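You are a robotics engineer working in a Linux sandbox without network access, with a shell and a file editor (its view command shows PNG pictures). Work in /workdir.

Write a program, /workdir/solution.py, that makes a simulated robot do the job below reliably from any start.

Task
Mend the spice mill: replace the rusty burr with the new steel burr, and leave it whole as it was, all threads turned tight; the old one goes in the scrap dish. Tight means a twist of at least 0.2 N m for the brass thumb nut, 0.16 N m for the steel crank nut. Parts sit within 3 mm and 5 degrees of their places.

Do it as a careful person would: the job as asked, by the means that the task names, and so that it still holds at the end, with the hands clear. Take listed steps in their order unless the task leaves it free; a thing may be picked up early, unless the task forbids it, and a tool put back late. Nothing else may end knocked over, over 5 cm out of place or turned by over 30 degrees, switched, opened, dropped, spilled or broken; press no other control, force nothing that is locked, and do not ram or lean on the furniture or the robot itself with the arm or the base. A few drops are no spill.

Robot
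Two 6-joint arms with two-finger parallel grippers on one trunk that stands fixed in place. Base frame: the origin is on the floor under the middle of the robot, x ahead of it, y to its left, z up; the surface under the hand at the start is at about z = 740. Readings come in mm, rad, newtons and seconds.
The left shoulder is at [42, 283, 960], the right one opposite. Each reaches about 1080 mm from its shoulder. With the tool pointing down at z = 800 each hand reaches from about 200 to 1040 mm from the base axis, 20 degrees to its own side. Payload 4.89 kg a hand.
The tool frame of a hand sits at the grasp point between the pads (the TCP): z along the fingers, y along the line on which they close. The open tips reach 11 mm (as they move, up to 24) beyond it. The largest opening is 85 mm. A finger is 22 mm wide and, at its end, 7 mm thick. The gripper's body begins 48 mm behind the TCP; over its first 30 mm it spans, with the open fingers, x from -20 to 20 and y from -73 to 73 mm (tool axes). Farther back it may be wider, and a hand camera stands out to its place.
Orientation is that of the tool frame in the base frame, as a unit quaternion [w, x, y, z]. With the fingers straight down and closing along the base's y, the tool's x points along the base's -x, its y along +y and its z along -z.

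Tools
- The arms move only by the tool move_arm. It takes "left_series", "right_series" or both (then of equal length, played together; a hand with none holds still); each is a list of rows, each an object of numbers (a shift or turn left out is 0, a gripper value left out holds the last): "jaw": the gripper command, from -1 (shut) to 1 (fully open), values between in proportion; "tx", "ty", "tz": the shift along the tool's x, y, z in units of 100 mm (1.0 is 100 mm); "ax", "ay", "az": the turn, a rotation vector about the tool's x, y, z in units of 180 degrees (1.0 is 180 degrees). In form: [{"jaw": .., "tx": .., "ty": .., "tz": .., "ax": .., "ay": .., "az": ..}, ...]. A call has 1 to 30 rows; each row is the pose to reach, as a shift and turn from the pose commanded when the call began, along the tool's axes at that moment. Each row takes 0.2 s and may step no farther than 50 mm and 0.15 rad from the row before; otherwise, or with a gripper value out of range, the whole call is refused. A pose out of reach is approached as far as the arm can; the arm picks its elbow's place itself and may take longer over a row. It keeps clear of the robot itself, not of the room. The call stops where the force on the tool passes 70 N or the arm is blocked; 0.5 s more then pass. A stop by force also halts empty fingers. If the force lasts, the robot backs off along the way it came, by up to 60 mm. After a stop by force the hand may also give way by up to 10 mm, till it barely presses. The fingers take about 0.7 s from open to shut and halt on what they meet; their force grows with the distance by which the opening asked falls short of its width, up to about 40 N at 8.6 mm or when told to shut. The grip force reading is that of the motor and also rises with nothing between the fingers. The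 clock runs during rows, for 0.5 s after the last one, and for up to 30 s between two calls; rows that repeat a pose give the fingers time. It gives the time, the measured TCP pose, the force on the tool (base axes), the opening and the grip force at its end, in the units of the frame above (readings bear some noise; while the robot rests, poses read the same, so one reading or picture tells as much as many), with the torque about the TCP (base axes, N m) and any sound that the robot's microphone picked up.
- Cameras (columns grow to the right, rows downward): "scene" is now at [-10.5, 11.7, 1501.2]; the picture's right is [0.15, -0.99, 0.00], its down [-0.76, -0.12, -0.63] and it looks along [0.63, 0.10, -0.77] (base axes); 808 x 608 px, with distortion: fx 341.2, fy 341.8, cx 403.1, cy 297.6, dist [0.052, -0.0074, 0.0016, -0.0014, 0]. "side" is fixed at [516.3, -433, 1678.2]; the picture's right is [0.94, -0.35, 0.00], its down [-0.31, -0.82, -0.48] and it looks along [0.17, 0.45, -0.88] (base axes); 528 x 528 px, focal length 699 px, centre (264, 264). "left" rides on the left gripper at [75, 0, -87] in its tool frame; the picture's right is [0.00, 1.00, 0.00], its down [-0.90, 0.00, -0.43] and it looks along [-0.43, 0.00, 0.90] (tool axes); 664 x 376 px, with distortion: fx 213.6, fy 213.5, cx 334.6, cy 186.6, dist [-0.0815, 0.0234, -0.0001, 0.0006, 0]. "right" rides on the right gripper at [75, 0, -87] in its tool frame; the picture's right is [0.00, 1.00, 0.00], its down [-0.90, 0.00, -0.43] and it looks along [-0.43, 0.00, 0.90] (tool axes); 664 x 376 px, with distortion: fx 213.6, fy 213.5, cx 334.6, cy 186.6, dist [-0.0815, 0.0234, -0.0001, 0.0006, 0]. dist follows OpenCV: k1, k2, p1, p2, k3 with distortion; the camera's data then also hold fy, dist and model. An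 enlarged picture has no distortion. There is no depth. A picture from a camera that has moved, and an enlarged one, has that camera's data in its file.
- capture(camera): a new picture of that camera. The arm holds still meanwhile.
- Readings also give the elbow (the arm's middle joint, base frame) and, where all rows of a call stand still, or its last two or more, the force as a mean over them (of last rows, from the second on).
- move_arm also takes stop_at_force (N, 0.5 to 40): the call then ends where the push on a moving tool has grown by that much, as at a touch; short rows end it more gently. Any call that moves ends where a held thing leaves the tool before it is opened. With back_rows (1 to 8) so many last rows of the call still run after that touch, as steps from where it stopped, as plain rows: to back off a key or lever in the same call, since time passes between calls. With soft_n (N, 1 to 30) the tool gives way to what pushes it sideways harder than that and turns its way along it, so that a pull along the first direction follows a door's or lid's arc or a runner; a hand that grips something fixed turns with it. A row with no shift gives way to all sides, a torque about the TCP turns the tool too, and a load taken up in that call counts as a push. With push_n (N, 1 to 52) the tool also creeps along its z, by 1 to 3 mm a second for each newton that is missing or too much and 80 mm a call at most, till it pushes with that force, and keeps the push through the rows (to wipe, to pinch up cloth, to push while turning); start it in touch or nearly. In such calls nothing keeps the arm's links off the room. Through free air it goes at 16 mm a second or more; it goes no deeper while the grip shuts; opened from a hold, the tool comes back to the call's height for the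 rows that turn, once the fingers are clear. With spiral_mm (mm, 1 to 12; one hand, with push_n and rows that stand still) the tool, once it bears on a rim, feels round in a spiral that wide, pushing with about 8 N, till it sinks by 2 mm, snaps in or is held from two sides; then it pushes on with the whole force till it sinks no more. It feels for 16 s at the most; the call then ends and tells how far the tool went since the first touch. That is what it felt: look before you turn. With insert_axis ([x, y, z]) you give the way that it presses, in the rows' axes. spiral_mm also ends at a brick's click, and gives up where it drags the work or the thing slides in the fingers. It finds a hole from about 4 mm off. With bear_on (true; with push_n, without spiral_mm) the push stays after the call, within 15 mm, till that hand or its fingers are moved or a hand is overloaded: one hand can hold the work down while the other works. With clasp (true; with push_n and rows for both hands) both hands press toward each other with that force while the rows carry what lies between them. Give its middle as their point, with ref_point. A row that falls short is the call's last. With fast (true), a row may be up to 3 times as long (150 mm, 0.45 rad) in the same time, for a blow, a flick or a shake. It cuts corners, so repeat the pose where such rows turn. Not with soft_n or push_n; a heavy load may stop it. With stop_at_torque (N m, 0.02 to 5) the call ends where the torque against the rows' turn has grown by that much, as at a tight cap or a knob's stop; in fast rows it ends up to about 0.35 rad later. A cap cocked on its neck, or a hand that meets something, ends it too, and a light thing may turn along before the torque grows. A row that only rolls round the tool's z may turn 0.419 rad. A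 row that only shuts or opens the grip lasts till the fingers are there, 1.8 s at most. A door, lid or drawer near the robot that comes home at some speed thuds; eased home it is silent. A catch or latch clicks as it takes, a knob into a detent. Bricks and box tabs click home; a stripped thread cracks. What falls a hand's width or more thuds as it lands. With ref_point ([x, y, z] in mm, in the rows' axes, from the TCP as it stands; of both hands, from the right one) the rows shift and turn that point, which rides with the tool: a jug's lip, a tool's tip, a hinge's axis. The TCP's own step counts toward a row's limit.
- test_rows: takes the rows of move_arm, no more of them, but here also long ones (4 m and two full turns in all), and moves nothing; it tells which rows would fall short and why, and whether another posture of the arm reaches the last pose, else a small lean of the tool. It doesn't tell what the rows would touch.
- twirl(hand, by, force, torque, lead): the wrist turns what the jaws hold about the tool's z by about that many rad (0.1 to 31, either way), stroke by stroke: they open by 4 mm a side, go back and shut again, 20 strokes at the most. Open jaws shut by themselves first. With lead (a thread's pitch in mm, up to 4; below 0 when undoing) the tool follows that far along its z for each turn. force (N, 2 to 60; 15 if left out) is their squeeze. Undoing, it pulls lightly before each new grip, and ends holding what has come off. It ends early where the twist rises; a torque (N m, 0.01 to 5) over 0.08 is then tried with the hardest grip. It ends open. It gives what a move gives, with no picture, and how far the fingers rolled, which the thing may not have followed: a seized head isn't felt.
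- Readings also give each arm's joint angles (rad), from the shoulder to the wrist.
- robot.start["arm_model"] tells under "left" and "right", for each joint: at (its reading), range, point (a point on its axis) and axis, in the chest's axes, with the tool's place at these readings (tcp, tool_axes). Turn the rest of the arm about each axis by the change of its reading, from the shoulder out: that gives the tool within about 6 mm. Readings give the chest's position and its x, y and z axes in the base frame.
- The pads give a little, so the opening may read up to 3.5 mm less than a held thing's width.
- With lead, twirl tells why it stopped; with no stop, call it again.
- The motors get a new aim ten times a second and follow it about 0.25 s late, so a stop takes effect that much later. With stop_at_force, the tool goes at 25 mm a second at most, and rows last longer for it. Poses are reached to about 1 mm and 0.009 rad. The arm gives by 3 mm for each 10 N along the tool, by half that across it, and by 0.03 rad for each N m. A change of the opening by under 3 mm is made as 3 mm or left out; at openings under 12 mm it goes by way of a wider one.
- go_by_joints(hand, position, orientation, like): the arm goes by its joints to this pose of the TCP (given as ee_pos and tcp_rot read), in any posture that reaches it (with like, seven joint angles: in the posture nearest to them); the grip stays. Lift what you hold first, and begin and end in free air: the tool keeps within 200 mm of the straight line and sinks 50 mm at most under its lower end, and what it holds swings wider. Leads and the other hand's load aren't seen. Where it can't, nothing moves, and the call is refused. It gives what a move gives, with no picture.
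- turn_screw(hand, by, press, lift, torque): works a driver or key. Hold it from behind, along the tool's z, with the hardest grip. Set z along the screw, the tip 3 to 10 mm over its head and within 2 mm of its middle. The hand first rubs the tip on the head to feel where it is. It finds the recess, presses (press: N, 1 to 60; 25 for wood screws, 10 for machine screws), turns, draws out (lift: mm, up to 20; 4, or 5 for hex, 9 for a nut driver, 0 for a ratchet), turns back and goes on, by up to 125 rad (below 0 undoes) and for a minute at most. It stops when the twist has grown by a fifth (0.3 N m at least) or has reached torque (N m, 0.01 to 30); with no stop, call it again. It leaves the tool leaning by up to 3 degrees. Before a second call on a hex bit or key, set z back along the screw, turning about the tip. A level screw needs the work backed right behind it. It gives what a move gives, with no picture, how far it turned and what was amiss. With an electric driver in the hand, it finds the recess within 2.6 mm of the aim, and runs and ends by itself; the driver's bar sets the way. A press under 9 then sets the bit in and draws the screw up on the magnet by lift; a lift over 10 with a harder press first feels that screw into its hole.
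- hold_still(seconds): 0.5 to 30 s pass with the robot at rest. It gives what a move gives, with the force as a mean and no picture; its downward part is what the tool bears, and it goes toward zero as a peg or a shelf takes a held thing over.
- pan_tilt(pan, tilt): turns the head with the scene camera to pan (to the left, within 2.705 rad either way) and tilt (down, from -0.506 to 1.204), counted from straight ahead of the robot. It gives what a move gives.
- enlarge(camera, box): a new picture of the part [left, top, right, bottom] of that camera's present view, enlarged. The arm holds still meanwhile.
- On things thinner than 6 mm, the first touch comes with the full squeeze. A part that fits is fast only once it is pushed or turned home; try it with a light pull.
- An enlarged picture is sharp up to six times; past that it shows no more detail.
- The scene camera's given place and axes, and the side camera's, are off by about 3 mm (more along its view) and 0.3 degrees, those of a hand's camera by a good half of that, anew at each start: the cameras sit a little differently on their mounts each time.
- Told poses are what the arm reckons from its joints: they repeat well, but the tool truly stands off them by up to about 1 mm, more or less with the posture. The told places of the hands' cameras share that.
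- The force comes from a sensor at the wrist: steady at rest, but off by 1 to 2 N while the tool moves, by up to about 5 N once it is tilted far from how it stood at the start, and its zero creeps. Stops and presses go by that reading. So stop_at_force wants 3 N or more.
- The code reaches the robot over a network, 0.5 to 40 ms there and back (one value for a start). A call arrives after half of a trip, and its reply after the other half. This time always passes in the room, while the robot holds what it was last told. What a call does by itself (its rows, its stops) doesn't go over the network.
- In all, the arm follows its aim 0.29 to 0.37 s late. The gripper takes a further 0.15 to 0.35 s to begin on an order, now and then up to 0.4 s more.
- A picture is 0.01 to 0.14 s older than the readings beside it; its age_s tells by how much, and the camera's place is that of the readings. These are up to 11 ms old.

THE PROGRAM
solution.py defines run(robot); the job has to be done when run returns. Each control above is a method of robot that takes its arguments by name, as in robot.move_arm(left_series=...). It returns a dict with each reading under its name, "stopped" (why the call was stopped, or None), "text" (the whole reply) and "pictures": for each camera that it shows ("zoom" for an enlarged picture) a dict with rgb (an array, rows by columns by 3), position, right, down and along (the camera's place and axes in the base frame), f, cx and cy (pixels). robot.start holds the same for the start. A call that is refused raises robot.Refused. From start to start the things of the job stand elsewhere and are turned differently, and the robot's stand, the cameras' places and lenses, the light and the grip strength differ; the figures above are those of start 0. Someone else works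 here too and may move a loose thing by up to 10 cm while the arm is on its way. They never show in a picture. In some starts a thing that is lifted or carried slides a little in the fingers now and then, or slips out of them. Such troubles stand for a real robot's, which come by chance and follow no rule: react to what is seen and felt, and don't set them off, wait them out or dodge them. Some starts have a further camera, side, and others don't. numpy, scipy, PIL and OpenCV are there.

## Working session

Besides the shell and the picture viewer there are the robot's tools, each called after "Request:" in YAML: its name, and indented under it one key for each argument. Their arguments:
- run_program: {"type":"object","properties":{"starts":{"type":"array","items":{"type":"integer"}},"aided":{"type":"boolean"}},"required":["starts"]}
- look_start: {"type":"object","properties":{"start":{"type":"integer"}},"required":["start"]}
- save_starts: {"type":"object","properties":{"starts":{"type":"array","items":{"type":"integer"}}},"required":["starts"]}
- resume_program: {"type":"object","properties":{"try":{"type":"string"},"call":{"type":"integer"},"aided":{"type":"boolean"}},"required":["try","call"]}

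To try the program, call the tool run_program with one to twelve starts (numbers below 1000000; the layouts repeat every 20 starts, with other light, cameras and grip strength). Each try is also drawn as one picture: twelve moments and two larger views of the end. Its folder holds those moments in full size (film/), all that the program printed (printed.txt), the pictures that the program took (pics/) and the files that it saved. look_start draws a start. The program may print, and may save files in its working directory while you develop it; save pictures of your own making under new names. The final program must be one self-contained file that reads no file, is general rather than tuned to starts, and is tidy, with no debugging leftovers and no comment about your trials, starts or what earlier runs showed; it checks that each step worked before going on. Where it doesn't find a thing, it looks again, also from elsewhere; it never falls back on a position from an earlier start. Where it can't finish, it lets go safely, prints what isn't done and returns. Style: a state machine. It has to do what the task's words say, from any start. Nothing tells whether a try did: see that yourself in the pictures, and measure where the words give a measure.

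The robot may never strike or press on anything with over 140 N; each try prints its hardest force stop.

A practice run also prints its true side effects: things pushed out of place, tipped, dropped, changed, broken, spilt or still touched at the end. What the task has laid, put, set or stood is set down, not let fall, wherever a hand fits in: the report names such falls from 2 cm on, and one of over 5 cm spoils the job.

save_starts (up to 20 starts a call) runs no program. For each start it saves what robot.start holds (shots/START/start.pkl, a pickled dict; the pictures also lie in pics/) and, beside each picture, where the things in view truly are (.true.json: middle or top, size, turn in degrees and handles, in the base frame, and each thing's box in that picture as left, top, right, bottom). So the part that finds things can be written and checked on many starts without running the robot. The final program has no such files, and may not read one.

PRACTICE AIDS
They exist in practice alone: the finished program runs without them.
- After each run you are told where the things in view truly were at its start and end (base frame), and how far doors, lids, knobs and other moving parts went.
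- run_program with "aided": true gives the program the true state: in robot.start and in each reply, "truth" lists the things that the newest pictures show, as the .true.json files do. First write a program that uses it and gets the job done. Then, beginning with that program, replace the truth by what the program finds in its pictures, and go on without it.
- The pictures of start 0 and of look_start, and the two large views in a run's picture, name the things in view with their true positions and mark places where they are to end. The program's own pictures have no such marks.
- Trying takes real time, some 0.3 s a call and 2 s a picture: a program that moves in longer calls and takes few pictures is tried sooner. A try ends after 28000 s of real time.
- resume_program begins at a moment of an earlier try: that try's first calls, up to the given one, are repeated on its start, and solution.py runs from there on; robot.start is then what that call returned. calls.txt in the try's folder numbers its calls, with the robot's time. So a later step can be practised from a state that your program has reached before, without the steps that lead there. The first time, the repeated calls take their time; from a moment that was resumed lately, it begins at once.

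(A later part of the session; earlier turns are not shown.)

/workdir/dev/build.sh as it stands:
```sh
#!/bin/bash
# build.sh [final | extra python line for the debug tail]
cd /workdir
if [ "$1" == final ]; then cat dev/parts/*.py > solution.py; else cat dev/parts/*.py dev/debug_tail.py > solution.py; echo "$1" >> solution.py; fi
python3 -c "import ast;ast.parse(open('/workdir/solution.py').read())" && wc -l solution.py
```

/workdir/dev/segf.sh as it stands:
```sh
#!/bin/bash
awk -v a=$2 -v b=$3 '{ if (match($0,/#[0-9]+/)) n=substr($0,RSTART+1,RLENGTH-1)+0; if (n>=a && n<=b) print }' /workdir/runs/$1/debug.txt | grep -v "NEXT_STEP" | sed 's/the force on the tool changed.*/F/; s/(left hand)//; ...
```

```bash
cd /workdir && dev/segf.sh 028_start7 330 385 200 | grep -v "search_part\|fit STEEL_NUT (.*pics \[.*,.*\]" | cut -c1-170 | head -40;  dev/segf.sh 028_start7 585 625 200 | grep -v "fit HOPPER (.*pics \[.*,.*\]" | cut -c1-170 | head -40
```

```text
== LOCATE steel crank nut #336 0s cpu 1
 fit MILL (475.1 117.2 740.0 y-16.8 t0.0) sup 0.68/0.67 d [ 0. -0.01 0. ] dyaw 0.0 pics [338, 340, 342]
 examined (495.4 100.8 864.9 y138.2 t107.6) -> (495.1 100.7 864.9 y138.1 t106.0) 0.65/0.54
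 examined (492.9 201.4 763.6 y-52.3 t136.9) -> (492.9 201.4 763.6 y-52.3 t136.9) 0.00/0.00
 examined (651.6 -159.4 757.3 y55.0 t126.0) -> (641.2 -166.9 752.6 y-133.2 t85.8) 0.36/0.27
 examined (327.5 51.6 748.3 y-106.8 t107.3) -> (326.8 48.3 739.6 y-106.9 t107.4) 0.14/0.12
 examined (791.7 165.7 776.4 y-143.2 t89.0) -> (791.9 164.4 774.1 y-158.7 t88.2) 0.41/0.35
 examined (669.9 231.8 746.4 y-140.5 t85.6) -> (669.9 231.8 746.4 y-140.5 t85.6) 0.00/0.00
 examined (646.3 -168.7 761.0 y49.1 t106.4) -> (644.9 -164.6 755.9 y-126.3 t63.7) 0.31/0.24
 examined (656.9 -153.7 791.4 y45.0 t107.0) -> (656.3 -154.8 790.8 y45.0 t107.2) 0.12/0.08
 examined (632.2 705.0 733.8 y149.5 t27.0) -> (636.2 700.6 740.0 y147.2 t0.0) 0.25/0.15
 examined (739.5 620.6 737.6 y89.8 t35.5) -> (739.5 620.6 737.6 y89.8 t35.5) 0.00/0.00
 examined (322.7 -227.7 728.4 y-92.9 t20.0) -> (323.0 -229.2 730.9 y-91.4 t24.3) 0.27/0.16
 examined (668.6 -521.8 764.2 y90.0 t61.0) -> (670.1 -521.7 757.1 y90.0 t61.4) 0.14/0.09
 examined (684.9 -540.8 756.3 y100.0 t95.2) -> (683.9 -543.5 747.4 y94.3 t102.5) 0.22/0.06
 examined (628.5 737.6 796.3 y126.1 t125.4) -> (628.9 737.2 794.0 y121.4 t115.0) 0.14/0.08
 examined (640.3 696.9 756.1 y22.0 t71.3) -> (639.7 698.3 760.9 y27.6 t76.9) 0.28/0.13
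 examined (800.7 687.0 749.7 y43.0 t99.2) -> (800.7 687.0 749.7 y43.0 t99.2) 0.00/0.00
 HUNT steel crank nut 1274s (495.1 100.7 864.9 y138.1 t106.0) middle [489. 106. 862.] mill [475. 117.] TRUE [(491, 104, 864, 'y32 t108')]
 #585 1398s l rows 21 {'saf': 4.0} (475.7 117.0 908.0 y-17.7 t0.3) w 0.06 F [ 0. -0.2 -1.9] Tz 0.01 op 18.7 row 21 : F
 #586 1399s l rows 1 (475.6 117.0 908.0 y-17.7 t0.3) w 0.06 F [-0.1 -0.2 -0.4] Tz 0.02 op 31.3 
== ALIGN steel burr #587 1400s cpu 291
 fit MILL (475.0 117.1 740.0 y-16.9 t0.0) sup 0.79/0.77 d [-0.26 -0.03 -0. ] dyaw 0.0 pics [588]
 fit BURR (475.0 117.1 841.2 y161.8 t0.3) sup 0.82/0.80 d [ 0. 0.05 -0.84] dyaw -0.8 pics [588, 589]
 fit BURR (475.0 117.1 841.3 y161.2 t0.4) sup 0.83/0.81 d [-0.01 0.06 -0.74] dyaw 7.8 pics [588, 589]
 fit BURR (475.0 117.1 841.0 y162.9 t0.3) sup 0.82/0.81 d [ 0.01 0.04 -1.01] dyaw -8.8 pics [588, 589]
 fit BURR (475.0 117.1 841.2 y160.0 t0.3) sup 0.79/0.77 d [-0.01 0.05 -0.76] dyaw 15.8 pics [588, 589]
 fit BURR (475.0 117.1 841.0 y164.6 t0.2) sup 0.75/0.74 d [ 0.01 0.05 -1.02] dyaw -16.3 pics [588, 589]
== APPROACH hopper #589 1400s cpu 292
 grasp left MILL (460.4 376.5 808.0 y11.5 t0.0) w 30 rest tilt 0 place lean 0
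 fit HOPPER (460.6 376.6 740.0 y11.3 t0.0) sup 0.68/0.66 d [ 0.14 0.1 -0. ] dyaw -0.2 pics [592]
 fit HOPPER (460.6 376.6 740.0 y11.3 t0.0) sup 0.68/0.66 d [ 0.16 0.11 -0. ] dyaw -0.2 pics [592]
 #594 1409s l rows 7 {'saf': 6} (460.5 376.5 807.5 y11.3 t0.3) w -0.03 F [-0.1 0. -0.5] Tz 0.02 op 45.4 
== PICK hopper #594 1409s cpu 293
 #595 1411s l rows 1 (460.4 376.4 807.4 y11.3 t0.3) w -0.03 F [-0.3 0.1 -0.3] Tz 0.02 op 0.0 
hopper: the fingers shut to 0 mm, not on the part
== RECOVER hopper #595 1411s cpu 293
 #596 1412s l rows 1 (460.4 376.4 807.4 y11.3 t0.3) w -0.03 F [-0.4 0.1 -0.3] Tz 0.03 op 38.9 
== LOCATE hopper #597 1414s cpu 293
 search_part 7s [] pics [599, 601, 603]
 examined (460.6 376.6 740.0 y11.3 t0.0) -> (460.4 375.1 744.4 y9.7 t0.0) 0.10/0.05
 search_part 48s ['(519.9 313.2 738.7 y-167.2 t0.4) 0.65/0.60', '(495.2 295.1 805.2 y-29.2 t110.7) 0.30/0.27', '(533.8 297.3 767.4 y-3.1 t32.7) 0.28/0.26'] pics [605, 607
 search_part 18s ['(520.0 313.6 740.1 y12.7 t0.1) 0.68/0.67', '(520.0 313.3 740.0 y12.7 t0.5) 0.58/0.47', '(520.3 314.7 739.3 y-166.8 t1.1) 0.51/0.48'] pics [612, 614, 61
 examined (519.9 313.2 738.7 y-167.2 t0.4) -> (520.0 313.7 740.0 y-167.3 t0.0) 0.68/0.67
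 HUNT hopper 56s (520.0 313.7 740.0 y-167.3 t0.0) middle [520. 314. 771.] mill [475. 117.] TRUE [(521, 313, 771, 'y-77 t0')]
== APPROACH hopper #616 1469s cpu 368
 grasp left MILL (520.0 313.7 808.0 y12.7 t0.0) w 30 rest tilt 0 place lean 0
 fit HOPPER (519.8 313.9 740.0 y-167.2 t0.0) sup 0.68/0.67 d [-0.19 0.26 -0. ] dyaw 0.0 pics [618]
 fit HOPPER (519.8 313.9 740.0 y-167.2 t0.0) sup 0.68/0.67 d [-0.19 0.26 -0. ] dyaw 0.0 pics [618]
 #620 1493s l rows 7 {'saf': 6} (519.9 313.8 807.7 y12.7 t0.1) w 0.16 F [ 0.3 0. -0.5] Tz 0.01 op 44.6 
== PICK hopper #620 1493s cpu 369
 #621 1495s l rows 1 (520.5 313.7 808.9 y12.7 t0.1) w 0.16 F [ 0.2 -0.4 2.7] Tz -0.02 op 29.9 
 #622 1496s l rows 1 {'saf': 8} (520.1 313.7 812.2 y12.7 t0.1) w 0.16 F [-0.3 -0.3 -3.4] Tz 0.01 op 29.9 
== FIT_IN hopper #623 1498s cpu 369
 held hopper d [-0.11 0.14 0.67] turn [-0.03 0.01 0.16] sup 0.71 pic 625 
 fit MILL (475.0 117.0 740.0 y-16.9 t0.0) sup 0.73/0.69 d [-0.08 -0.02 -0. ] dyaw 0.0 pics [625]
```

```bash
cd /workdir && dev/build.sh
```

```text
2159 solution.py
```

Request:
run_program:
  starts: [27,28,29,30,31,32,33,34,35,36,37,38]

```text
start 27: the program ran to its end; ended at 919 s after 395 calls; force stops 0; side effects: none; picture: runs/029_start27/film.png
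truly, at the start (base frame, mm): wooden spice mill middle [477.0, 116.0, 836.0], turned -151.0 degrees; steel burr middle [681.0, 408.0, 786.0], turned -46.0 degrees; copper hopper middle [477.0, 116.0, 873.0], turned -106.0 degrees; mill crank middle [440.0, 127.0, 925.0], turned 164.0 degrees; brass thumb nut middle [500.0, 195.0, 853.0], turned -151.0 degrees; brass thumb nut middle [454.0, 38.0, 853.0], turned -151.0 degrees; steel crank nut middle [477.0, 116.0, 927.0], turned -151.0 degrees; rusty burr middle [477.0, 116.0, 880.0], turned 164.0 degrees; spice scrap top [683.0, -99.0, 744.0], turned -86.0 degrees; spare part board middle [640.0, 427.0, 750.0], turned -102.0 degrees; striped t-shirt middle [724.0, 726.0, 771.0], its own corners (two of the hem, then the upper outer ends) [[758.0, 698.0, 742.0], [700.0, 709.0, 741.0], [638.0, 694.0, 741.0], [772.0, 763.0, 741.0]], the middle of its top edge [660.0, 745.0, 759.0], 20% lying open; scrap dish middle [683.0, -99.0, 752.0], turned -86.0 degrees
truly, at the end (base frame, mm): wooden spice mill middle [464.0, 91.0, 836.0], turned -141.0 degrees; steel burr middle [463.0, 91.0, 880.0], turned 82.0 degrees; copper hopper middle [464.0, 92.0, 873.0], turned -97.0 degrees; mill crank middle [424.0, 96.0, 925.0], turned 172.0 degrees; brass thumb nut middle [473.0, 173.0, 853.0], turned 105.0 degrees; brass thumb nut middle [455.0, 10.0, 853.0], turned 164.0 degrees; steel crank nut middle [464.0, 91.0, 927.0], turned 117.0 degrees; rusty burr middle [683.0, -102.0, 782.0], turned 60.0 degrees; spice scrap top [683.0, -99.0, 744.0], turned -86.0 degrees
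truly, parts that move: spice mill drawer slides from 0 (shut) to 70 (open) mm: 0 at the start, 0 to 0 on the way, 0 at the end
#94 brass thumb nut: it slipped out of the fingers
#317 crank: it slipped out of the fingers
#395 The mill is mended.
#395 END real 1167s sim 919s

start 28: the program ran to its end; ended at 933 s after 380 calls; force stops 0; side effects: none; picture: runs/029_start28/film.png
truly, at the start (base frame, mm): wooden spice mill middle [601.0, 231.0, 836.0], turned -98.0 degrees; steel burr middle [544.0, 519.0, 778.0], turned -140.0 degrees; copper hopper middle [601.0, 231.0, 873.0], turned -53.0 degrees; mill crank middle [570.0, 208.0, 925.0], turned -143.0 degrees; brass thumb nut middle [551.0, 297.0, 853.0], turned -98.0 degrees; brass thumb nut middle [651.0, 166.0, 853.0], turned -98.0 degrees; steel crank nut middle [601.0, 231.0, 927.0], turned -98.0 degrees; rusty burr middle [601.0, 231.0, 880.0], turned -143.0 degrees; spice scrap top [638.0, -32.0, 744.0], turned -99.0 degrees; spare part board middle [602.0, 409.0, 750.0], turned -74.0 degrees; scrap dish middle [638.0, -32.0, 752.0], turned -99.0 degrees
truly, at the end (base frame, mm): wooden spice mill middle [601.0, 233.0, 836.0], turned -98.0 degrees; steel burr middle [601.0, 233.0, 880.0], turned 127.0 degrees; copper hopper middle [601.0, 233.0, 873.0], turned -53.0 degrees; mill crank middle [570.0, 210.0, 925.0], turned -143.0 degrees; brass thumb nut middle [552.0, 298.0, 853.0], turned -154.0 degrees; brass thumb nut middle [651.0, 167.0, 853.0], turned 132.0 degrees; steel crank nut middle [601.0, 233.0, 927.0], turned 178.0 degrees; rusty burr middle [634.0, -32.0, 782.0], turned -86.0 degrees; spice scrap top [638.0, -32.0, 744.0], turned -99.0 degrees
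truly, parts that move: spice mill drawer slides from 0 (shut) to 70 (open) mm: 0 at the start, 0 to 0 on the way, 0 at the end
#95 brass thumb nut: it slipped out of the fingers
#216 brass thumb nut: the fingers shut to 0 mm, not on the part
#380 The mill is mended.
#380 END real 1220s sim 933s

start 29: the program ran to its end; ended at 939 s after 388 calls; force stops 0; side effects: none; picture: runs/029_start29/film.png
truly, at the start (base frame, mm): wooden spice mill middle [432.0, 5.0, 836.0], turned -116.0 degrees; steel burr middle [608.0, 369.0, 778.0], turned -11.0 degrees; copper hopper middle [432.0, 5.0, 873.0], turned -71.0 degrees; mill crank middle [396.0, -8.0, 925.0], turned -161.0 degrees; brass thumb nut middle [406.0, 83.0, 853.0], turned -116.0 degrees; brass thumb nut middle [459.0, -72.0, 853.0], turned -116.0 degrees; steel crank nut middle [432.0, 5.0, 927.0], turned -116.0 degrees; rusty burr middle [432.0, 5.0, 880.0], turned -161.0 degrees; spice scrap top [558.0, -203.0, 744.0], turned -93.0 degrees; scrap dish middle [558.0, -203.0, 752.0], turned -93.0 degrees; spare part board middle [574.0, 233.0, 750.0], turned -55.0 degrees
truly, at the end (base frame, mm): wooden spice mill middle [431.0, 7.0, 836.0], turned -118.0 degrees; steel burr middle [431.0, 7.0, 880.0], turned 107.0 degrees; copper hopper middle [431.0, 7.0, 873.0], turned -73.0 degrees; mill crank middle [394.0, -4.0, 925.0], turned -163.0 degrees; brass thumb nut middle [407.0, 85.0, 853.0], turned 114.0 degrees; brass thumb nut middle [455.0, -72.0, 853.0], turned -138.0 degrees; steel crank nut middle [431.0, 7.0, 927.0], turned 172.0 degrees; rusty burr middle [561.0, -205.0, 782.0], turned 34.0 degrees; spice scrap top [558.0, -203.0, 744.0], turned -93.0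 degrees; striped t-shirt middle [624.0, 626.0, 771.0], its own corners (two of the hem, then the upper outer ends) [[658.0, 598.0, 742.0], [600.0, 609.0, 741.0], [538.0, 594.0, 741.0], [672.0, 663.0, 741.0]], the middle of its top edge [560.0, 645.0, 759.0], 20% lying open
truly, parts that move: spice mill drawer slides from 0 (shut) to 70 (open) mm: 0 at the start, 0 to 0 on the way, 0 at the end
#254 brass thumb nut: it slipped out of the fingers
#388 The mill is mended.
#388 END real 1211s sim 939s

start 30: the program ran to its end; ended at 930 s after 369 calls; force stops 0; side effects: none; picture: runs/029_start30/film.png
truly, at the start (base frame, mm): wooden spice mill middle [626.0, 115.0, 836.0], turned -137.0 degrees; steel burr middle [649.0, 474.0, 786.0], turned 121.0 degrees; copper hopper middle [626.0, 115.0, 873.0], turned -92.0 degrees; mill crank middle [587.0, 117.0, 925.0], turned 178.0 degrees; brass thumb nut middle [629.0, 197.0, 853.0], turned -137.0 degrees; brass thumb nut middle [623.0, 33.0, 853.0], turned -137.0 degrees; steel crank nut middle [626.0, 115.0, 927.0], turned -137.0 degrees; rusty burr middle [626.0, 115.0, 880.0], turned 178.0 degrees; spice scrap top [673.0, -90.0, 744.0], turned -99.0 degrees; scrap dish middle [673.0, -90.0, 752.0], turned -99.0 degrees
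truly, at the end (base frame, mm): wooden spice mill middle [625.0, 116.0, 836.0], turned -138.0 degrees; steel burr middle [625.0, 117.0, 880.0], turned 176.0 degrees; copper hopper middle [625.0, 117.0, 873.0], turned -93.0 degrees; mill crank middle [586.0, 119.0, 925.0], turned 177.0 degrees; brass thumb nut middle [629.0, 198.0, 853.0], turned 151.0 degrees; brass thumb nut middle [621.0, 34.0, 853.0], turned 148.0 degrees; steel crank nut middle [625.0, 116.0, 927.0], turned 171.0 degrees; rusty burr middle [670.0, -91.0, 782.0], turned 72.0 degrees; spice scrap top [673.0, -90.0, 744.0], turned -99.0 degrees; spare part board middle [618.0, 442.0, 750.0], turned -68.0 degrees
truly, parts that move: spice mill drawer slides from 0 (shut) to 70 (open) mm: 0 at the start, 0 to 0 on the way, 0 at the end
#229 brass thumb nut: the fingers shut to 0 mm, not on the part
#369 The mill is mended.
#369 END real 1200s sim 930s

start 31: the program ran to its end; ended at 840 s after 353 calls; force stops 0; side effects: none; picture: runs/029_start31/film.png
truly, at the start (base frame, mm): wooden spice mill middle [480.0, -1.0, 836.0], turned -116.0 degrees; steel burr middle [624.0, 373.0, 786.0], turned 69.0 degrees; copper hopper middle [480.0, -1.0, 873.0], turned -71.0 degrees; mill crank middle [444.0, -14.0, 925.0], turned -161.0 degrees; brass thumb nut middle [454.0, 76.0, 853.0], turned -116.0 degrees; brass thumb nut middle [507.0, -79.0, 853.0], turned -116.0 degrees; steel crank nut middle [480.0, -1.0, 927.0], turned -116.0 degrees; rusty burr middle [480.0, -1.0, 880.0], turned -161.0 degrees; spice scrap top [648.0, -153.0, 744.0], turned -90.0 degrees; spice mill drawer middle [459.0, 9.0, 774.0], slid to 0.0 (shut 0.0, open 70.0); spare part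 board middle [626.0, 314.0, 750.0], turned -116.0 degrees; scrap dish middle [648.0, -153.0, 752.0], turned -90.0 degrees
truly, at the end (base frame, mm): wooden spice mill middle [482.0, -1.0, 836.0], turned -116.0 degrees; steel burr middle [483.0, -1.0, 880.0], turned -162.0 degrees; copper hopper middle [482.0, -2.0, 873.0], turned -71.0 degrees; mill crank middle [446.0, -14.0, 925.0], turned -162.0 degrees; brass thumb nut middle [456.0, 76.0, 853.0], turned -150.0 degrees; brass thumb nut middle [508.0, -79.0, 853.0], turned -168.0 degrees; steel crank nut middle [482.0, -1.0, 927.0], turned -158.0 degrees; rusty burr middle [650.0, -153.0, 782.0], turned 34.0 degrees; spice scrap top [648.0, -153.0, 744.0], turned -90.0 degrees
truly, parts that move: spice mill drawer slides from 0 (shut) to 70 (open) mm: 0 at the start, 0 to 0 on the way, 0 at the end
#141 hopper: it slipped out of the fingers
#353 The mill is mended.
#353 END real 1123s sim 840s

start 32: the program ran to its end; ended at 858 s after 339 calls; force stops 0; side effects: none; picture: runs/029_start32/film.png
truly, at the start (base frame, mm): wooden spice mill middle [427.0, 118.0, 836.0], turned -97.0 degrees; steel burr middle [523.0, 328.0, 786.0], turned 159.0 degrees; copper hopper middle [427.0, 118.0, 873.0], turned -52.0 degrees; mill crank middle [397.0, 94.0, 925.0], turned -142.0 degrees; brass thumb nut middle [376.0, 183.0, 853.0], turned -97.0 degrees; brass thumb nut middle [478.0, 54.0, 853.0], turned -97.0 degrees; steel crank nut middle [427.0, 118.0, 927.0], turned -97.0 degrees; rusty burr middle [427.0, 118.0, 880.0], turned -142.0 degrees; spice scrap top [554.0, -60.0, 744.0], turned -94.0 degrees; spare part board middle [563.0, 366.0, 750.0], turned -105.0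 degrees; scrap dish middle [554.0, -60.0, 752.0], turned -94.0 degrees; spice mill drawer middle [403.0, 121.0, 774.0], slid to 0.0 (shut 0.0, open 70.0)
truly, at the end (base frame, mm): wooden spice mill middle [429.0, 117.0, 836.0], turned -97.0 degrees; steel burr middle [429.0, 117.0, 880.0], turned -52.0 degrees; copper hopper middle [429.0, 116.0, 873.0], turned -52.0 degrees; mill crank middle [398.0, 93.0, 925.0], turned -142.0 degrees; brass thumb nut middle [378.0, 181.0, 853.0], turned -151.0 degrees; brass thumb nut middle [479.0, 52.0, 853.0], turned -107.0 degrees; steel crank nut middle [429.0, 117.0, 927.0], turned -170.0 degrees; rusty burr middle [554.0, -63.0, 782.0], turned 53.0 degrees; spice scrap top [554.0, -60.0, 744.0], turned -94.0 degrees; striped t-shirt middle [624.0, 726.0, 771.0], its own corners (two of the hem, then the upper outer ends) [[658.0, 698.0, 742.0], [600.0, 709.0, 741.0], [538.0, 694.0, 741.0], [672.0, 763.0, 741.0]], the middle of its top edge [560.0, 745.0, 759.0], 20% lying open
truly, parts that move: spice mill drawer slides from 0 (shut) to 70 (open) mm: 0 at the start, 0 to 0 on the way, 0 at the end
#339 The mill is mended.
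#339 END real 1090s sim 858s

start 33: the program ran to its end; ended at 871 s after 354 calls; force stops 1, the hardest at 70 N; side effects: none; picture: runs/029_start33/film.png
truly, at the start (base frame, mm): wooden spice mill middle [368.0, 77.0, 836.0], turned -126.0 degrees; steel burr middle [491.0, 376.0, 786.0], turned -145.0 degrees; copper hopper middle [368.0, 77.0, 873.0], turned -81.0 degrees; mill crank middle [329.0, 71.0, 925.0], turned -171.0 degrees; brass thumb nut middle [355.0, 158.0, 853.0], turned -126.0 degrees; brass thumb nut middle [380.0, -4.0, 853.0], turned -126.0 degrees; steel crank nut middle [368.0, 77.0, 927.0], turned -126.0 degrees; rusty burr middle [368.0, 77.0, 880.0], turned -171.0 degrees; spice scrap top [479.0, -132.0, 744.0], turned -63.0 degrees; scrap dish middle [479.0, -132.0, 752.0], turned -63.0 degrees; spare part board middle [492.0, 338.0, 750.0], turned -100.0 degrees; spice mill drawer middle [348.0, 91.0, 774.0], slid to 0.0 (shut 0.0, open 70.0)
truly, at the end (base frame, mm): wooden spice mill middle [370.0, 77.0, 836.0], turned -125.0 degrees; steel burr middle [370.0, 78.0, 880.0], turned 9.0 degrees; copper hopper middle [370.0, 78.0, 873.0], turned -80.0 degrees; mill crank middle [331.0, 72.0, 925.0], turned -170.0 degrees; brass thumb nut middle [356.0, 158.0, 853.0], turned -140.0 degrees; brass thumb nut middle [384.0, -3.0, 853.0], turned -178.0 degrees; steel crank nut middle [370.0, 77.0, 927.0], turned -180.0 degrees; rusty burr middle [480.0, -132.0, 782.0], turned -28.0 degrees; spice scrap top [479.0, -132.0, 744.0], turned -63.0 degrees; striped t-shirt middle [574.0, 676.0, 771.0], its own corners (two of the hem, then the upper outer ends) [[608.0, 648.0, 742.0], [550.0, 659.0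, 741.0], [488.0, 644.0, 741.0], [622.0, 713.0, 741.0]], the middle of its top edge [510.0, 695.0, 759.0], 20% lying open
truly, parts that move: spice mill drawer slides from 0 (shut) to 70 (open) mm: 0 at the start, 0 to 0 on the way, 0 at the end
#354 The mill is mended.
#354 END real 1169s sim 871s

start 34: the program ran to its end; ended at 893 s after 358 calls; force stops 0; side effects: none; picture: runs/029_start34/film.png
truly, at the start (base frame, mm): wooden spice mill middle [362.0, 219.0, 836.0], turned -83.0 degrees; steel burr middle [558.0, 327.0, 786.0], turned -30.0 degrees; copper hopper middle [362.0, 219.0, 873.0], turned -38.0 degrees; mill crank middle [339.0, 188.0, 925.0], turned -128.0 degrees; brass thumb nut middle [298.0, 269.0, 853.0], turned -83.0 degrees; brass thumb nut middle [427.0, 169.0, 853.0], turned -83.0 degrees; steel crank nut middle [362.0, 219.0, 927.0], turned -83.0 degrees; rusty burr middle [362.0, 219.0, 880.0], turned -128.0 degrees; spice scrap top [550.0, -209.0, 744.0], turned -64.0 degrees; striped t-shirt middle [624.0, 626.0, 771.0], its own corners (two of the hem, then the upper outer ends) [[658.0, 598.0, 742.0], [600.0, 609.0, 741.0], [538.0, 594.0, 741.0], [672.0, 663.0, 741.0]], the middle of its top edge [560.0, 645.0, 759.0], 20% lying open; spice mill drawer middle [339.0, 216.0, 774.0], slid to 0.0 (shut 0.0, open 70.0); spare part board middle [527.0, 303.0, 750.0], turned -77.0 degrees
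truly, at the end (base frame, mm): wooden spice mill middle [362.0, 220.0, 836.0], turned -83.0 degrees; steel burr middle [362.0, 220.0, 880.0], turned -129.0 degrees; copper hopper middle [361.0, 220.0, 873.0], turned -38.0 degrees; mill crank middle [338.0, 190.0, 925.0], turned -129.0 degrees; brass thumb nut middle [298.0, 271.0, 853.0], turned -146.0 degrees; brass thumb nut middle [426.0, 169.0, 853.0], turned -149.0 degrees; steel crank nut middle [362.0, 220.0, 927.0], turned -146.0 degrees; rusty burr middle [545.0, -202.0, 782.0], turned -54.0 degrees; spice scrap top [550.0, -209.0, 744.0], turned -64.0 degrees; striped t-shirt middle [624.0, 626.0, 771.0], its own corners (two of the hem, then the upper outer ends) [[658.0, 598.0, 742.0], [600.0, 609.0, 741.0], [538.0, 594.0, 741.0], [672.0, 663.0, 741.0]], the middle of its top edge [560.0, 645.0, 759.0], 20% lying open
truly, parts that move: spice mill drawer slides from 0 (shut) to 70 (open) mm: 0 at the start, 0 to 0 on the way, 0 at the end
#122 brass thumb nut: it slipped out of the fingers
#358 The mill is mended.
#358 END real 1180s sim 893s

start 35: the program ran to its end; ended at 897 s after 400 calls; force stops 0; side effects: none; picture: runs/029_start35/film.png
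truly, at the start (base frame, mm): wooden spice mill middle [506.0, 4.0, 836.0], turned -103.0 degrees; steel burr middle [758.0, 301.0, 753.0], turned -78.0 degrees; copper hopper middle [506.0, 4.0, 873.0], turned -58.0 degrees; mill crank middle [473.0, -17.0, 925.0], turned -148.0 degrees; brass thumb nut middle [462.0, 73.0, 853.0], turned -103.0 degrees; brass thumb nut middle [550.0, -65.0, 853.0], turned -103.0 degrees; steel crank nut middle [506.0, 4.0, 927.0], turned -103.0 degrees; rusty burr middle [506.0, 4.0, 880.0], turned -148.0 degrees; spice scrap top [672.0, -141.0, 744.0], turned -85.0 degrees; spice mill drawer middle [483.0, 10.0, 774.0], slid to 0.0 (shut 0.0, open 70.0); scrap dish middle [672.0, -141.0, 752.0], turned -85.0 degrees; spare part board middle [649.0, 295.0, 750.0], turned -85.0 degrees
truly, at the end (base frame, mm): wooden spice mill middle [508.0, 6.0, 836.0], turned -101.0 degrees; steel burr middle [749.0, 175.0, 753.0], turned -103.0 degrees; copper hopper middle [551.0, 464.0, 771.0], turned -34.0 degrees; mill crank middle [520.0, -255.0, 758.0], turned 79.0 degrees; brass thumb nut middle [715.0, 29.0, 748.0], turned -132.0 degrees; brass thumb nut middle [535.0, 210.0, 748.0], turned -147.0 degrees; steel crank nut middle [671.0, 133.0, 747.0], turned -137.0 degrees; rusty burr middle [672.0, -142.0, 782.0], turned 41.0 degrees; spice scrap top [672.0, -141.0, 744.0], turned -85.0 degrees
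truly, parts that move: spice mill drawer slides from 0 (shut) to 70 (open) mm: 0 at the start, 0 to 0 on the way, 0 at the end
#364 steel burr: it slipped out of the fingers
#400 Stopped: it slipped out of the fingers
#400 Not done: steel burr fitted to the mill
#400 Not done: hopper fitted to the mill
#400 Not done: brass thumb nut fitted to the mill
#400 Not done: brass thumb nut fitted to the mill
#400 Not done: crank fitted to the mill
#400 Not done: steel crank nut fitted to the mill
#400 END real 1240s sim 897s

start 36: the program ran to its end; ended at 830 s after 344 calls; force stops 0; side effects: none; picture: runs/029_start36/film.png
truly, at the start (base frame, mm): wooden spice mill middle [514.0, -48.0, 836.0], turned -71.0 degrees; steel burr middle [614.0, 252.0, 782.0], turned -55.0 degrees; copper hopper middle [514.0, -48.0, 873.0], turned -26.0 degrees; mill crank middle [497.0, -83.0, 925.0], turned -116.0 degrees; brass thumb nut middle [440.0, -13.0, 853.0], turned -71.0 degrees; brass thumb nut middle [588.0, -84.0, 853.0], turned -71.0 degrees; steel crank nut middle [514.0, -48.0, 927.0], turned -71.0 degrees; rusty burr middle [514.0, -48.0, 880.0], turned -116.0 degrees; spice scrap top [648.0, -257.0, 744.0], turned -86.0 degrees; scrap dish middle [648.0, -257.0, 752.0], turned -86.0 degrees; spice mill drawer middle [491.0, -56.0, 774.0], slid to 0.0 (shut 0.0, open 70.0)
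truly, at the end (base frame, mm): wooden spice mill middle [514.0, -49.0, 836.0], turned -71.0 degrees; steel burr middle [514.0, -50.0, 880.0], turned -116.0 degrees; copper hopper middle [514.0, -49.0, 873.0], turned -26.0 degrees; mill crank middle [497.0, -85.0, 925.0], turned -116.0 degrees; brass thumb nut middle [440.0, -13.0, 853.0], turned -81.0 degrees; brass thumb nut middle [587.0, -85.0, 853.0], turned -79.0 degrees; steel crank nut middle [514.0, -49.0, 927.0], turned -157.0 degrees; rusty burr middle [647.0, -261.0, 782.0], turned -74.0 degrees; spice scrap top [648.0, -257.0, 744.0], turned -86.0 degrees
truly, parts that move: spice mill drawer slides from 0 (shut) to 70 (open) mm: 0 at the start, 0 to 0 on the way, 0 at the end
#344 The mill is mended.
#344 END real 1086s sim 830s

start 37: the program ran to its end; ended at 818 s after 333 calls; force stops 0; side effects: none; picture: runs/029_start37/film.png
truly, at the start (base frame, mm): wooden spice mill middle [425.0, 87.0, 836.0], turned -84.0 degrees; steel burr middle [610.0, 375.0, 786.0], turned -76.0 degrees; copper hopper middle [425.0, 87.0, 873.0], turned -39.0 degrees; mill crank middle [401.0, 56.0, 925.0], turned -129.0 degrees; brass thumb nut middle [361.0, 138.0, 853.0], turned -84.0 degrees; brass thumb nut middle [489.0, 35.0, 853.0], turned -84.0 degrees; steel crank nut middle [425.0, 87.0, 927.0], turned -84.0 degrees; rusty burr middle [425.0, 87.0, 880.0], turned -129.0 degrees; spice scrap top [584.0, -130.0, 744.0], turned -121.0 degrees; spare part board middle [572.0, 343.0, 750.0], turned -124.0 degrees; scrap dish middle [584.0, -130.0, 752.0], turned -121.0 degrees; spice mill drawer middle [401.0, 84.0, 774.0], slid to 0.0 (shut 0.0, open 70.0)
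truly, at the end (base frame, mm): wooden spice mill middle [428.0, 86.0, 836.0], turned -84.0 degrees; steel burr middle [428.0, 85.0, 880.0], turned 52.0 degrees; copper hopper middle [427.0, 85.0, 873.0], turned -39.0 degrees; mill crank middle [404.0, 54.0, 925.0], turned -128.0 degrees; brass thumb nut middle [363.0, 137.0, 853.0], turned -126.0 degrees; brass thumb nut middle [492.0, 35.0, 853.0], turned -108.0 degrees; steel crank nut middle [428.0, 86.0, 927.0], turned -154.0 degrees; rusty burr middle [585.0, -132.0, 782.0], turned 50.0 degrees; spice scrap top [584.0, -130.0, 744.0], turned -121.0 degrees; striped t-shirt middle [674.0, 676.0, 771.0], its own corners (two of the hem, then the upper outer ends) [[708.0, 648.0, 742.0], [650.0, 659.0, 741.0], [588.0, 644.0, 741.0], [722.0, 713.0, 741.0]], the middle of its top edge [610.0, 695.0, 759.0], 20% lying open
truly, parts that move: spice mill drawer slides from 0 (shut) to 70 (open) mm: 0 at the start, 0 to 0 on the way, 0 at the end
#333 The mill is mended.
#333 END real 1087s sim 818s

start 38: the program ran to its end; ended at 828 s after 331 calls; force stops 0; side effects: none; picture: runs/029_start38/film.png
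truly, at the start (base frame, mm): wooden spice mill middle [484.0, 88.0, 836.0], turned -76.0 degrees; steel burr middle [553.0, 266.0, 786.0], turned -178.0 degrees; copper hopper middle [484.0, 88.0, 873.0], turned -31.0 degrees; mill crank middle [464.0, 54.0, 925.0], turned -121.0 degrees; brass thumb nut middle [413.0, 130.0, 853.0], turned -76.0 degrees; brass thumb nut middle [555.0, 46.0, 853.0], turned -76.0 degrees; steel crank nut middle [484.0, 88.0, 927.0], turned -76.0 degrees; rusty burr middle [484.0, 88.0, 880.0], turned -121.0 degrees; spice scrap top [533.0, -148.0, 744.0], turned -102.0 degrees; spare part board middle [554.0, 302.0, 750.0], turned -99.0 degrees; scrap dish middle [533.0, -148.0, 752.0], turned -102.0 degrees; spice mill leaflet middle [776.0, 39.0, 873.0], turned -89.0 degrees; spice mill drawer middle [461.0, 82.0, 774.0], slid to 0.0 (shut 0.0, open 70.0)
truly, at the end (base frame, mm): wooden spice mill middle [485.0, 89.0, 836.0], turned -75.0 degrees; steel burr middle [485.0, 89.0, 880.0], turned -29.0 degrees; copper hopper middle [485.0, 89.0, 873.0], turned -30.0 degrees; mill crank middle [467.0, 55.0, 925.0], turned -119.0 degrees; brass thumb nut middle [414.0, 130.0, 853.0], turned -139.0 degrees; brass thumb nut middle [556.0, 48.0, 853.0], turned -158.0 degrees; steel crank nut middle [485.0, 89.0, 927.0], turned -174.0 degrees; rusty burr middle [534.0, -150.0, 782.0], turned 46.0 degrees; spice scrap top [533.0, -148.0, 744.0], turned -102.0 degrees; striped t-shirt middle [624.0, 626.0, 771.0], its own corners (two of the hem, then the upper outer ends) [[658.0, 598.0, 742.0], [600.0, 609.0, 741.0], [538.0, 594.0, 741.0], [672.0, 663.0, 741.0]], the middle of its top edge [560.0, 645.0, 759.0], 20% lying open
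truly, parts that move: spice mill drawer slides from 0 (shut) to 70 (open) mm: 0 at the start, 0 to 0 on the way, 0 at the end
#331 The mill is mended.
#331 END real 1109s sim 828s
```

```bash
cd /workdir; dev/segf.sh 029_start35 175 400 170 | grep -v "search_part\|fit BURR (.*pics \[.*,.*\]" | head -75
```

```text
 #175 504s l rows 1 {'saf': 8} (507.5 7.3 911.8 y-56.3 t0.3) w -0.46 F [-0.7 -3.6 -3.8] Tz 0.03 op 18.7 
== SET_DOWN rusty burr #176 506s cpu 185
 held rusty burr d [0.58 0.44 1. ] turn [ 0.03 0.66 -0.06] sup 0.65 pic 179 
 fit DISH (671.5 -139.7 740.0 y-85.1 t0.0) sup 0.93/0.91 d [-0.01 1.78 0. ] dyaw -0.7 pics [179]
 #180 513s l rows 8 {'saf': 4.0} (671.8 -141.3 818.3 y-50.7 t0.2) w -0.30 F [-0.5 -0.1 -2.2] Tz 0.03 op 18.7 
 #181 515s l rows 8 {'saf': 4.0} (672.1 -141.5 810.4 y-50.7 t0.2) w -0.30 F [ 0. 0. -2.2] Tz 0.03 op 18.7 row 6 : F
 #182 516s l rows 1 (672.1 -141.5 810.5 y-50.7 t0.2) w -0.30 F [ 0. -0.1 0.1] Tz 0.03 op 31.1 
 fit BURR (672.0 -140.3 744.0 y-139.5 t0.0) sup 0.76/0.73 d [0.34 0.18 0. ] dyaw 1.0 pics [184]
 fit BURR (672.0 -140.3 744.0 y-139.5 t0.0) sup 0.76/0.73 d [0.34 0.18 0. ] dyaw 1.0 pics [184]
== APPROACH steel burr #184 517s cpu 186
 grasp left TABLE (766.5 303.8 767.6 y9.4 t17.7) w 19 rest tilt 97 place lean 18
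 fit BURR (720.8 295.8 757.9 y-77.6 t97.3) sup 0.56/0.52 d [ 0.99 -0.3 0. ] dyaw 0.6 pics [187]
 fit BURR (720.8 295.8 757.9 y-77.6 t97.3) sup 0.56/0.52 d [ 0.99 -0.3 0. ] dyaw 0.6 pics [187]
 #189 526s l rows 8 {'saf': 6} (767.3 303.7 767.6 y9.8 t17.9) w 0.16 F [-1.3 -0.2 0.4] Tz 0.04 op 34.4 
== PICK steel burr #189 526s cpu 187
 #190 528s l rows 1 (767.4 303.6 767.6 y9.9 t17.9) w 0.16 F [-0.8 -1.1 0.8] Tz 0.08 op 17.6 
 #191 528s l rows 1 {'saf': 8} (767.3 303.7 771.9 y9.8 t18.0) w 0.16 F [-0.1 -0.5 -2.8] Tz 0.04 op 17.6 
== SET_DOWN steel burr #192 530s cpu 187
 held steel burr d [ 1.57 1.15 -3.13] turn [-0.01 1.48 -0.59] sup 0.58 pic 194 
 #195 534s l rows 8 {'saf': 4.0} (801.5 260.8 776.3 y7.9 t17.9) w 0.18 F [-0.6 -0.1 -2.8] Tz 0.03 op 17.6 
 #196 536s l rows 8 {'saf': 4.0} (802.0 261.1 767.9 y7.9 t17.9) w 0.18 F [-0.5 -0.6 -1.7] Tz 0.05 op 17.6 row 6 : F
 #197 538s l rows 1 (802.0 261.1 768.0 y7.9 t17.9) w 0.18 F [-0.4 -0.5 0.3] Tz 0.05 op 31.1 
== LOCATE steel burr #198 539s cpu 188
 colour steel burr (754.6 255.8 758.3 y-79.1 t97.3) [-0.19 0.13 0.51] True
 examined (752.6 255.4 760.8 y-78.6 t98.8) -> (754.6 255.8 758.3 y-79.1 t97.3) 0.64/0.60
 HUNT steel burr 6s (754.6 255.8 758.3 y-79.1 t97.3) middle [791. 256. 758.] mill [507. 8.] TRUE []
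== APPROACH steel burr #204 545s cpu 195
 grasp left TABLE (801.6 262.2 767.6 y7.9 t17.7) w 19 rest tilt 97 place lean 18
 fit BURR (754.5 255.9 758.3 y-79.1 t97.3) sup 0.57/0.52 d [-0.06 0.12 0. ] dyaw 0.0 pics [206]
 fit BURR (754.5 255.9 758.3 y-79.1 t97.3) sup 0.57/0.52 d [-0.06 0.15 0. ] dyaw 0.0 pics [206]
 #208 558s l rows 8 {'saf': 6} (801.8 263.0 767.4 y7.5 t17.8) w 0.17 F [-0.4 -0.6 -0.3] Tz 0.06 op 34.4 
== PICK steel burr #208 558s cpu 195
 #209 559s l rows 1 (801.8 263.0 767.6 y7.6 t17.8) w 0.18 F [ 0.1 -0.4 0.1] Tz 0.05 op 17.6 
 #210 560s l rows 1 {'saf': 8} (802.0 263.0 771.8 y7.6 t17.8) w 0.18 F [-0.4 -0.7 -2.9] Tz 0.05 op 17.6 
== SET_DOWN steel burr #211 562s cpu 195
 held steel burr d [ 0.73 1.31 -2.84] turn [-0. 1.48 0.05] sup 0.57 pic 213 
 #214 566s l rows 8 {'saf': 4.0} (802.7 262.1 775.7 y11.4 t18.0) w 0.25 F [-0.1 -0.1 -2.9] Tz 0.05 op 17.6 
 #215 568s l rows 8 {'saf': 4.0} (803.1 262.3 767.9 y11.4 t17.9) w 0.24 F [ 0. -0.5 -2.8] Tz 0.04 op 17.6 row 5 : F
 #216 569s l rows 1 (803.2 262.3 768.0 y11.4 t17.9) w 0.24 F [ 0.3 -0.2 -0.3] Tz 0.03 op 31.1 
== LOCATE steel burr #217 570s cpu 196
 colour steel burr (756.2 254.2 759.1 y-75.4 t97.6) [-0.21 0.11 0.49] True
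 examined (754.5 253.8 760.9 y-75.1 t98.6) -> (756.2 254.2 759.1 y-75.4 t97.6) 0.67/0.65
 HUNT steel burr 6s (756.2 254.2 759.1 y-75.4 t97.6) middle [792. 256. 759.] mill [507. 8.] TRUE []
== APPROACH steel burr #223 577s cpu 203
 grasp left TABLE (802.7 263.6 768.3 y11.4 t17.4) w 19 rest tilt 98 place lean 17
 fit BURR (756.1 254.3 759.1 y-75.5 t97.6) sup 0.58/0.53 d [-0.11 0.12 0. ] dyaw -0.1 pics [225]
 fit BURR (756.1 254.3 759.1 y-75.5 t97.6) sup 0.58/0.53 d [-0.11 0.12 0. ] dyaw -0.1 pics [225]
 #227 590s l rows 8 {'saf': 6} (802.3 263.9 768.1 y11.4 t17.1) w 0.24 F [ 0.2 -0.5 -0.4] Tz 0.04 op 34.0 
== PICK steel burr #227 590s cpu 204
 #228 591s l rows 1 (802.2 263.8 768.2 y11.4 t17.6) w 0.24 F [-0.3 -0.6 -0.2] Tz 0.04 op 17.6 
 #229 592s l rows 1 {'saf': 8} (802.4 263.8 772.6 y11.4 t17.6) w 0.24 F [-0.5 -0.2 -3.2] Tz 0.03 op 17.6 
== SET_DOWN steel burr #230 593s cpu 204
 held steel burr d [ 1.32 1.44 -1.57] turn [-0. 1.06 0.13] sup 0.57 pic 232 
 #233 598s l rows 8 {'saf': 4.0} (802.1 261.1 775.5 y11.4 t17.6) w 0.25 F [-0.5 -0.8 -2.4] Tz 0.06 op 17.6 
 #234 599s l rows 8 {'saf': 4.0} (801.9 261.2 768.2 y11.4 t17.6) w 0.25 F [-0.9 -0.2 -2.1] Tz 0.03 op 17.6 row 6 : F
 #235 601s l rows 1 (801.9 261.2 768.2 y11.4 t17.6) w 0.25 F [-0.9 0.1 0. ] Tz 0.02 op 31.1 
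== LOCATE steel burr #236 602s cpu 204
 colour steel burr (755.8 253.5 757.9 y-75.8 t97.1) [-0.2 0.12 0.5 ] True
 examined (753.8 253.0 760.2 y-75.1 t98.6) -> (755.8 253.5 757.9 y-75.8 t97.1) 0.65/0.63
 HUNT steel burr 6s (755.8 253.5 757.9 y-75.8 t97.1) middle [792. 256. 758.] mill [507. 8.] TRUE []
== APPROACH steel burr #242 608s cpu 210
 grasp left TABLE (802.2 262.8 767.6 y11.3 t17.9) w 19 rest tilt 97 place lean 18
 fit BURR (755.9 253.8 757.9 y-75.8 t97.1) sup 0.56/0.52 d [0.13 0.21 0. ] dyaw -0.0 pics [244]
 fit BURR (755.9 253.9 757.9 y-75.9 t97.1) sup 0.57/0.52 d [0.14 0.33 0. ] dyaw -0.1 pics [244]
 #246 620s l rows 7 {'saf': 6} (802.3 262.8 767.6 y11.3 t17.9) w 0.24 F [-0.5 0. -0.4] Tz 0.03 op 34.0 
== PICK steel burr #246 620s cpu 210
 #247 621s l rows 1 (802.3 262.8 767.7 y11.3 t17.9) w 0.24 F [-0.7 -0.5 0.2] Tz 0.07 op 17.6 
 #248 622s l rows 1 {'saf': 8} (802.1 262.9 772.1 y11.3 t18.0) w 0.24 F [-1.1 -0.4 -3.1] Tz 0.03 op 17.6 
== SET_DOWN steel burr #249 623s cpu 210
 held steel burr d [ 0.92 1.09 -3.25] turn [-0.01 1.52 -0.25] sup 0.58 pic 251 
 #252 628s l rows 8 {'saf': 4.0} (802.1 261.4 776.7 y11.3 t18.0) w 0.24 F [-1.2 -0.2 -2.2] Tz 0.04 op 17.6 
 #253 629s l rows 8 {'saf': 4.0} (802.4 261.6 767.9 y11.3 t17.9) w 0.24 F [-0.5 -0.6 -2.1] Tz 0.05 op 17.6 row 6 : F
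 #254 631s l rows 1 (802.4 261.6 767.9 y11.3 t17.9) w 0.24 F [-0.4 -0.3 -0.4] Tz 0.04 op 31.1 
== LOCATE steel burr #255 632s cpu 211
 colour steel burr (755.7 253.4 758.0 y-75.6 t97.1) [-0.21 0.11 0.5 ] True
```

```bash
cd /workdir && grep -B7 -A4 "limit at 70" runs/029_start33/debug.txt | sed 's/  */ /g' | cut -c1-170; echo; grep "fit MILL\|^== " runs/029_start27/debug.txt | grep -B2 -A0 "fit MILL" | grep -v "^--" | awk '/fit MILL/{k=$3" "$4" "$6; if (($3!=px)) print prev" | "$0; next}{prev=$0}' | sed 's/  */ /g' | cut -c1-120 | awk '{print}' | head -40
```

```text
 #278 700s l rows 1 (356.8 158.5 869.1 y29.8 t0.1) w 0.90 F [-0.1 0.5 -1.6] Tz 0.00 op 35.3 
 #279 704s l rows 18 {'stop_at_tor': 0.30000000000000004} (356.8 158.6 869.1 y-27.4 t0.1) w -0.10 F [ 0.6 0.7 -1.1] Tz -0.01 op 25.5 
 #280 706s l rows 1 (356.8 158.6 869.1 y-27.4 t0.1) w -0.10 F [ 0.3 -0.1 -1.5] Tz -0.02 op 35.3 
 #281 711s l rows 18 {'stop_at_tor': 0.24000000000000002} (356.9 158.7 869.0 y-84.3 t0.2) w -1.09 F [ 0.8 0.4 -2. ] Tz 0.09 op 25.5 
 #282 712s l rows 1 (356.9 158.6 869.0 y-84.7 t0.1) w -1.10 F [ 0.1 0.6 -1.9] Tz -0.01 op 35.3 
 #283 714s l rows 18 {'stop_at_tor': 0.24000000000000002} (356.9 158.6 869.1 y-91.9 t0.2) w -1.22 F [-0.1 0.2 -0.3] Tz -0.10 op 25.1 row 4 (left hand): the torque grew by
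 #284 715s l rows 1 (356.9 158.6 869.1 y-91.9 t0.2) w -1.22 F [ 0.1 0.2 -0.7] Tz 0.00 op 35.3 
 #285 717s l rows 11 (355.9 158.3 869.6 y11.3 t0.2) w 0.58 F [-0.7 0.7 -0.8] Tz -0.02 op 35.3 row 8 (left hand): the force on the tool passed its limit at 70 
 #286 719s l rows 15 {'stop_at_tor': 0.08} (356.0 158.3 869.4 y8.1 t0.2) w 0.52 F [-0.7 0.2 0. ] Tz -0.15 op 25.1 row 3 (left hand): the torque grew by the amount asked; 
 #287 721s l rows 5 (355.8 158.2 869.6 y87.6 t0.3) w 1.91 F [ 0.5 0.1 -1.6] Tz 0.00 op 35.7 
 #288 723s l rows 18 {'stop_at_tor': 0.30000000000000004} (356.2 158.3 869.8 y79.3 t0.3) w 1.77 F [-0.4 0.9 -1.8] Tz -0.19 op 25.5 row 5 (left hand): the torque grew by t
 #289 724s l rows 1 (356.2 158.2 869.8 y79.8 t0.3) w 1.78 F [-0.2 0.6 -1.9] Tz -0.01 op 35.7 

== SURVEY steel crank nut #0 0s cpu 0 | fit MILL (475.8 115.9 740.0 y-16.6 t0.0) sup 0.79/0.78 d [-0.18 0.33 0. ] dyaw 0
== APPROACH steel crank nut #24 89s cpu 103 | fit MILL (475.9 116.0 740.0 y-16.5 t0.0) sup 0.80/0.78 d [0.14 0.03 0. ] d
== APPROACH crank #55 184s cpu 104 | fit MILL (475.7 116.8 740.0 y-15.8 t0.0) sup 0.78/0.76 d [-0.28 0.87 -0. ] dyaw 0.8
== APPROACH brass thumb nut #71 208s cpu 106 | fit MILL (475.3 116.2 740.0 y-15.7 t0.0) sup 0.77/0.76 d [-0.39 -0.6 0. ]
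== LOCATE brass thumb nut #96 283s cpu 106 | fit MILL (475.6 115.3 740.0 y-14.8 t0.0) sup 0.19/0.17 d [ 0.3 -0.96 0. ] d
== LOCATE brass thumb nut #96 283s cpu 106 | fit MILL (475.8 115.0 740.0 y-14.7 t0.0) sup 0.19/0.18 d [ 0.25 -0.23 -0. ]
== LOCATE brass thumb nut #96 283s cpu 106 | fit MILL (475.6 114.2 740.0 y-14.5 t0.0) sup 0.20/0.18 d [-0.01 -1.04 0. ] 
== LOCATE brass thumb nut #96 283s cpu 106 | fit MILL (463.2 91.2 740.0 y-6.6 t0.0) sup 0.77/0.75 d [0.42 0.03 0. ] dyaw
== APPROACH brass thumb nut #114 307s cpu 112 | fit MILL (463.0 90.8 740.0 y-6.6 t0.0) sup 0.74/0.72 d [-0.16 -0.35 0. ]
== APPROACH brass thumb nut #137 350s cpu 113 | fit MILL (462.9 91.7 740.0 y-6.3 t0.0) sup 0.70/0.70 d [-0.1 0.86 -0. ] 
== APPROACH hopper #167 427s cpu 114 | fit MILL (462.6 91.1 740.0 y-6.5 t0.0) sup 0.82/0.81 d [-0.29 -0.62 0. ] dyaw -0.
== APPROACH rusty burr #183 452s cpu 116 | fit MILL (462.5 91.5 740.0 y-6.5 t0.0) sup 0.84/0.82 d [-0.06 0.45 0. ] dyaw 
== FIT_IN steel burr #205 486s cpu 119 | fit MILL (462.6 91.4 740.0 y-6.5 t0.0) sup 0.85/0.82 d [ 0.1 -0.12 -0. ] dyaw 0
== ALIGN steel burr #211 498s cpu 119 | fit MILL (462.7 91.4 740.0 y-6.5 t0.0) sup 0.85/0.83 d [ 0.1 -0.01 -0. ] dyaw 0.
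== FIT_IN hopper #221 511s cpu 121 | fit MILL (462.5 91.2 740.0 y-6.5 t0.0) sup 0.79/0.73 d [-0.19 -0.15 0. ] dyaw -0.0 
== FIT_IN hopper #223 516s cpu 122 | fit MILL (462.2 91.2 740.0 y-6.5 t0.0) sup 0.81/0.76 d [-0.29 0.01 -0. ] dyaw -0.0 
== ALIGN hopper #229 527s cpu 123 | fit MILL (463.1 91.1 740.0 y-6.6 t0.0) sup 0.80/0.79 d [ 0.87 -0.18 0. ] dyaw -0.1 p
== FIT_IN brass thumb nut #238 539s cpu 124 | fit MILL (463.0 90.9 740.0 y-6.2 t0.0) sup 0.74/0.73 d [-0.11 -0.13 0. ] d
== FIT_IN brass thumb nut #277 640s cpu 126 | fit MILL (462.7 90.7 740.0 y-7.0 t0.0) sup 0.73/0.72 d [-0.26 -0.28 0. ] d
== FIT_IN crank #339 790s cpu 151 | fit MILL (462.7 90.7 740.0 y-6.5 t0.0) sup 0.76/0.74 d [-0.06 0.09 0. ] dyaw 0.5 pic
== ALIGN crank #350 812s cpu 152 | fit MILL (462.7 90.8 740.0 y-6.8 t0.0) sup 0.74/0.72 d [ 0.05 0.06 -0. ] dyaw -0.2 pi
== FIT_IN steel crank nut #359 824s cpu 153 | fit MILL (463.1 90.8 740.0 y-6.7 t0.0) sup 0.75/0.71 d [ 0.33 0.03 -0. ] d
== CHECK steel crank nut #385 903s cpu 154 | fit MILL (462.5 90.9 740.0 y-6.6 t0.0) sup 0.77/0.76 d [-0.61 0.08 -0. ] dy
```

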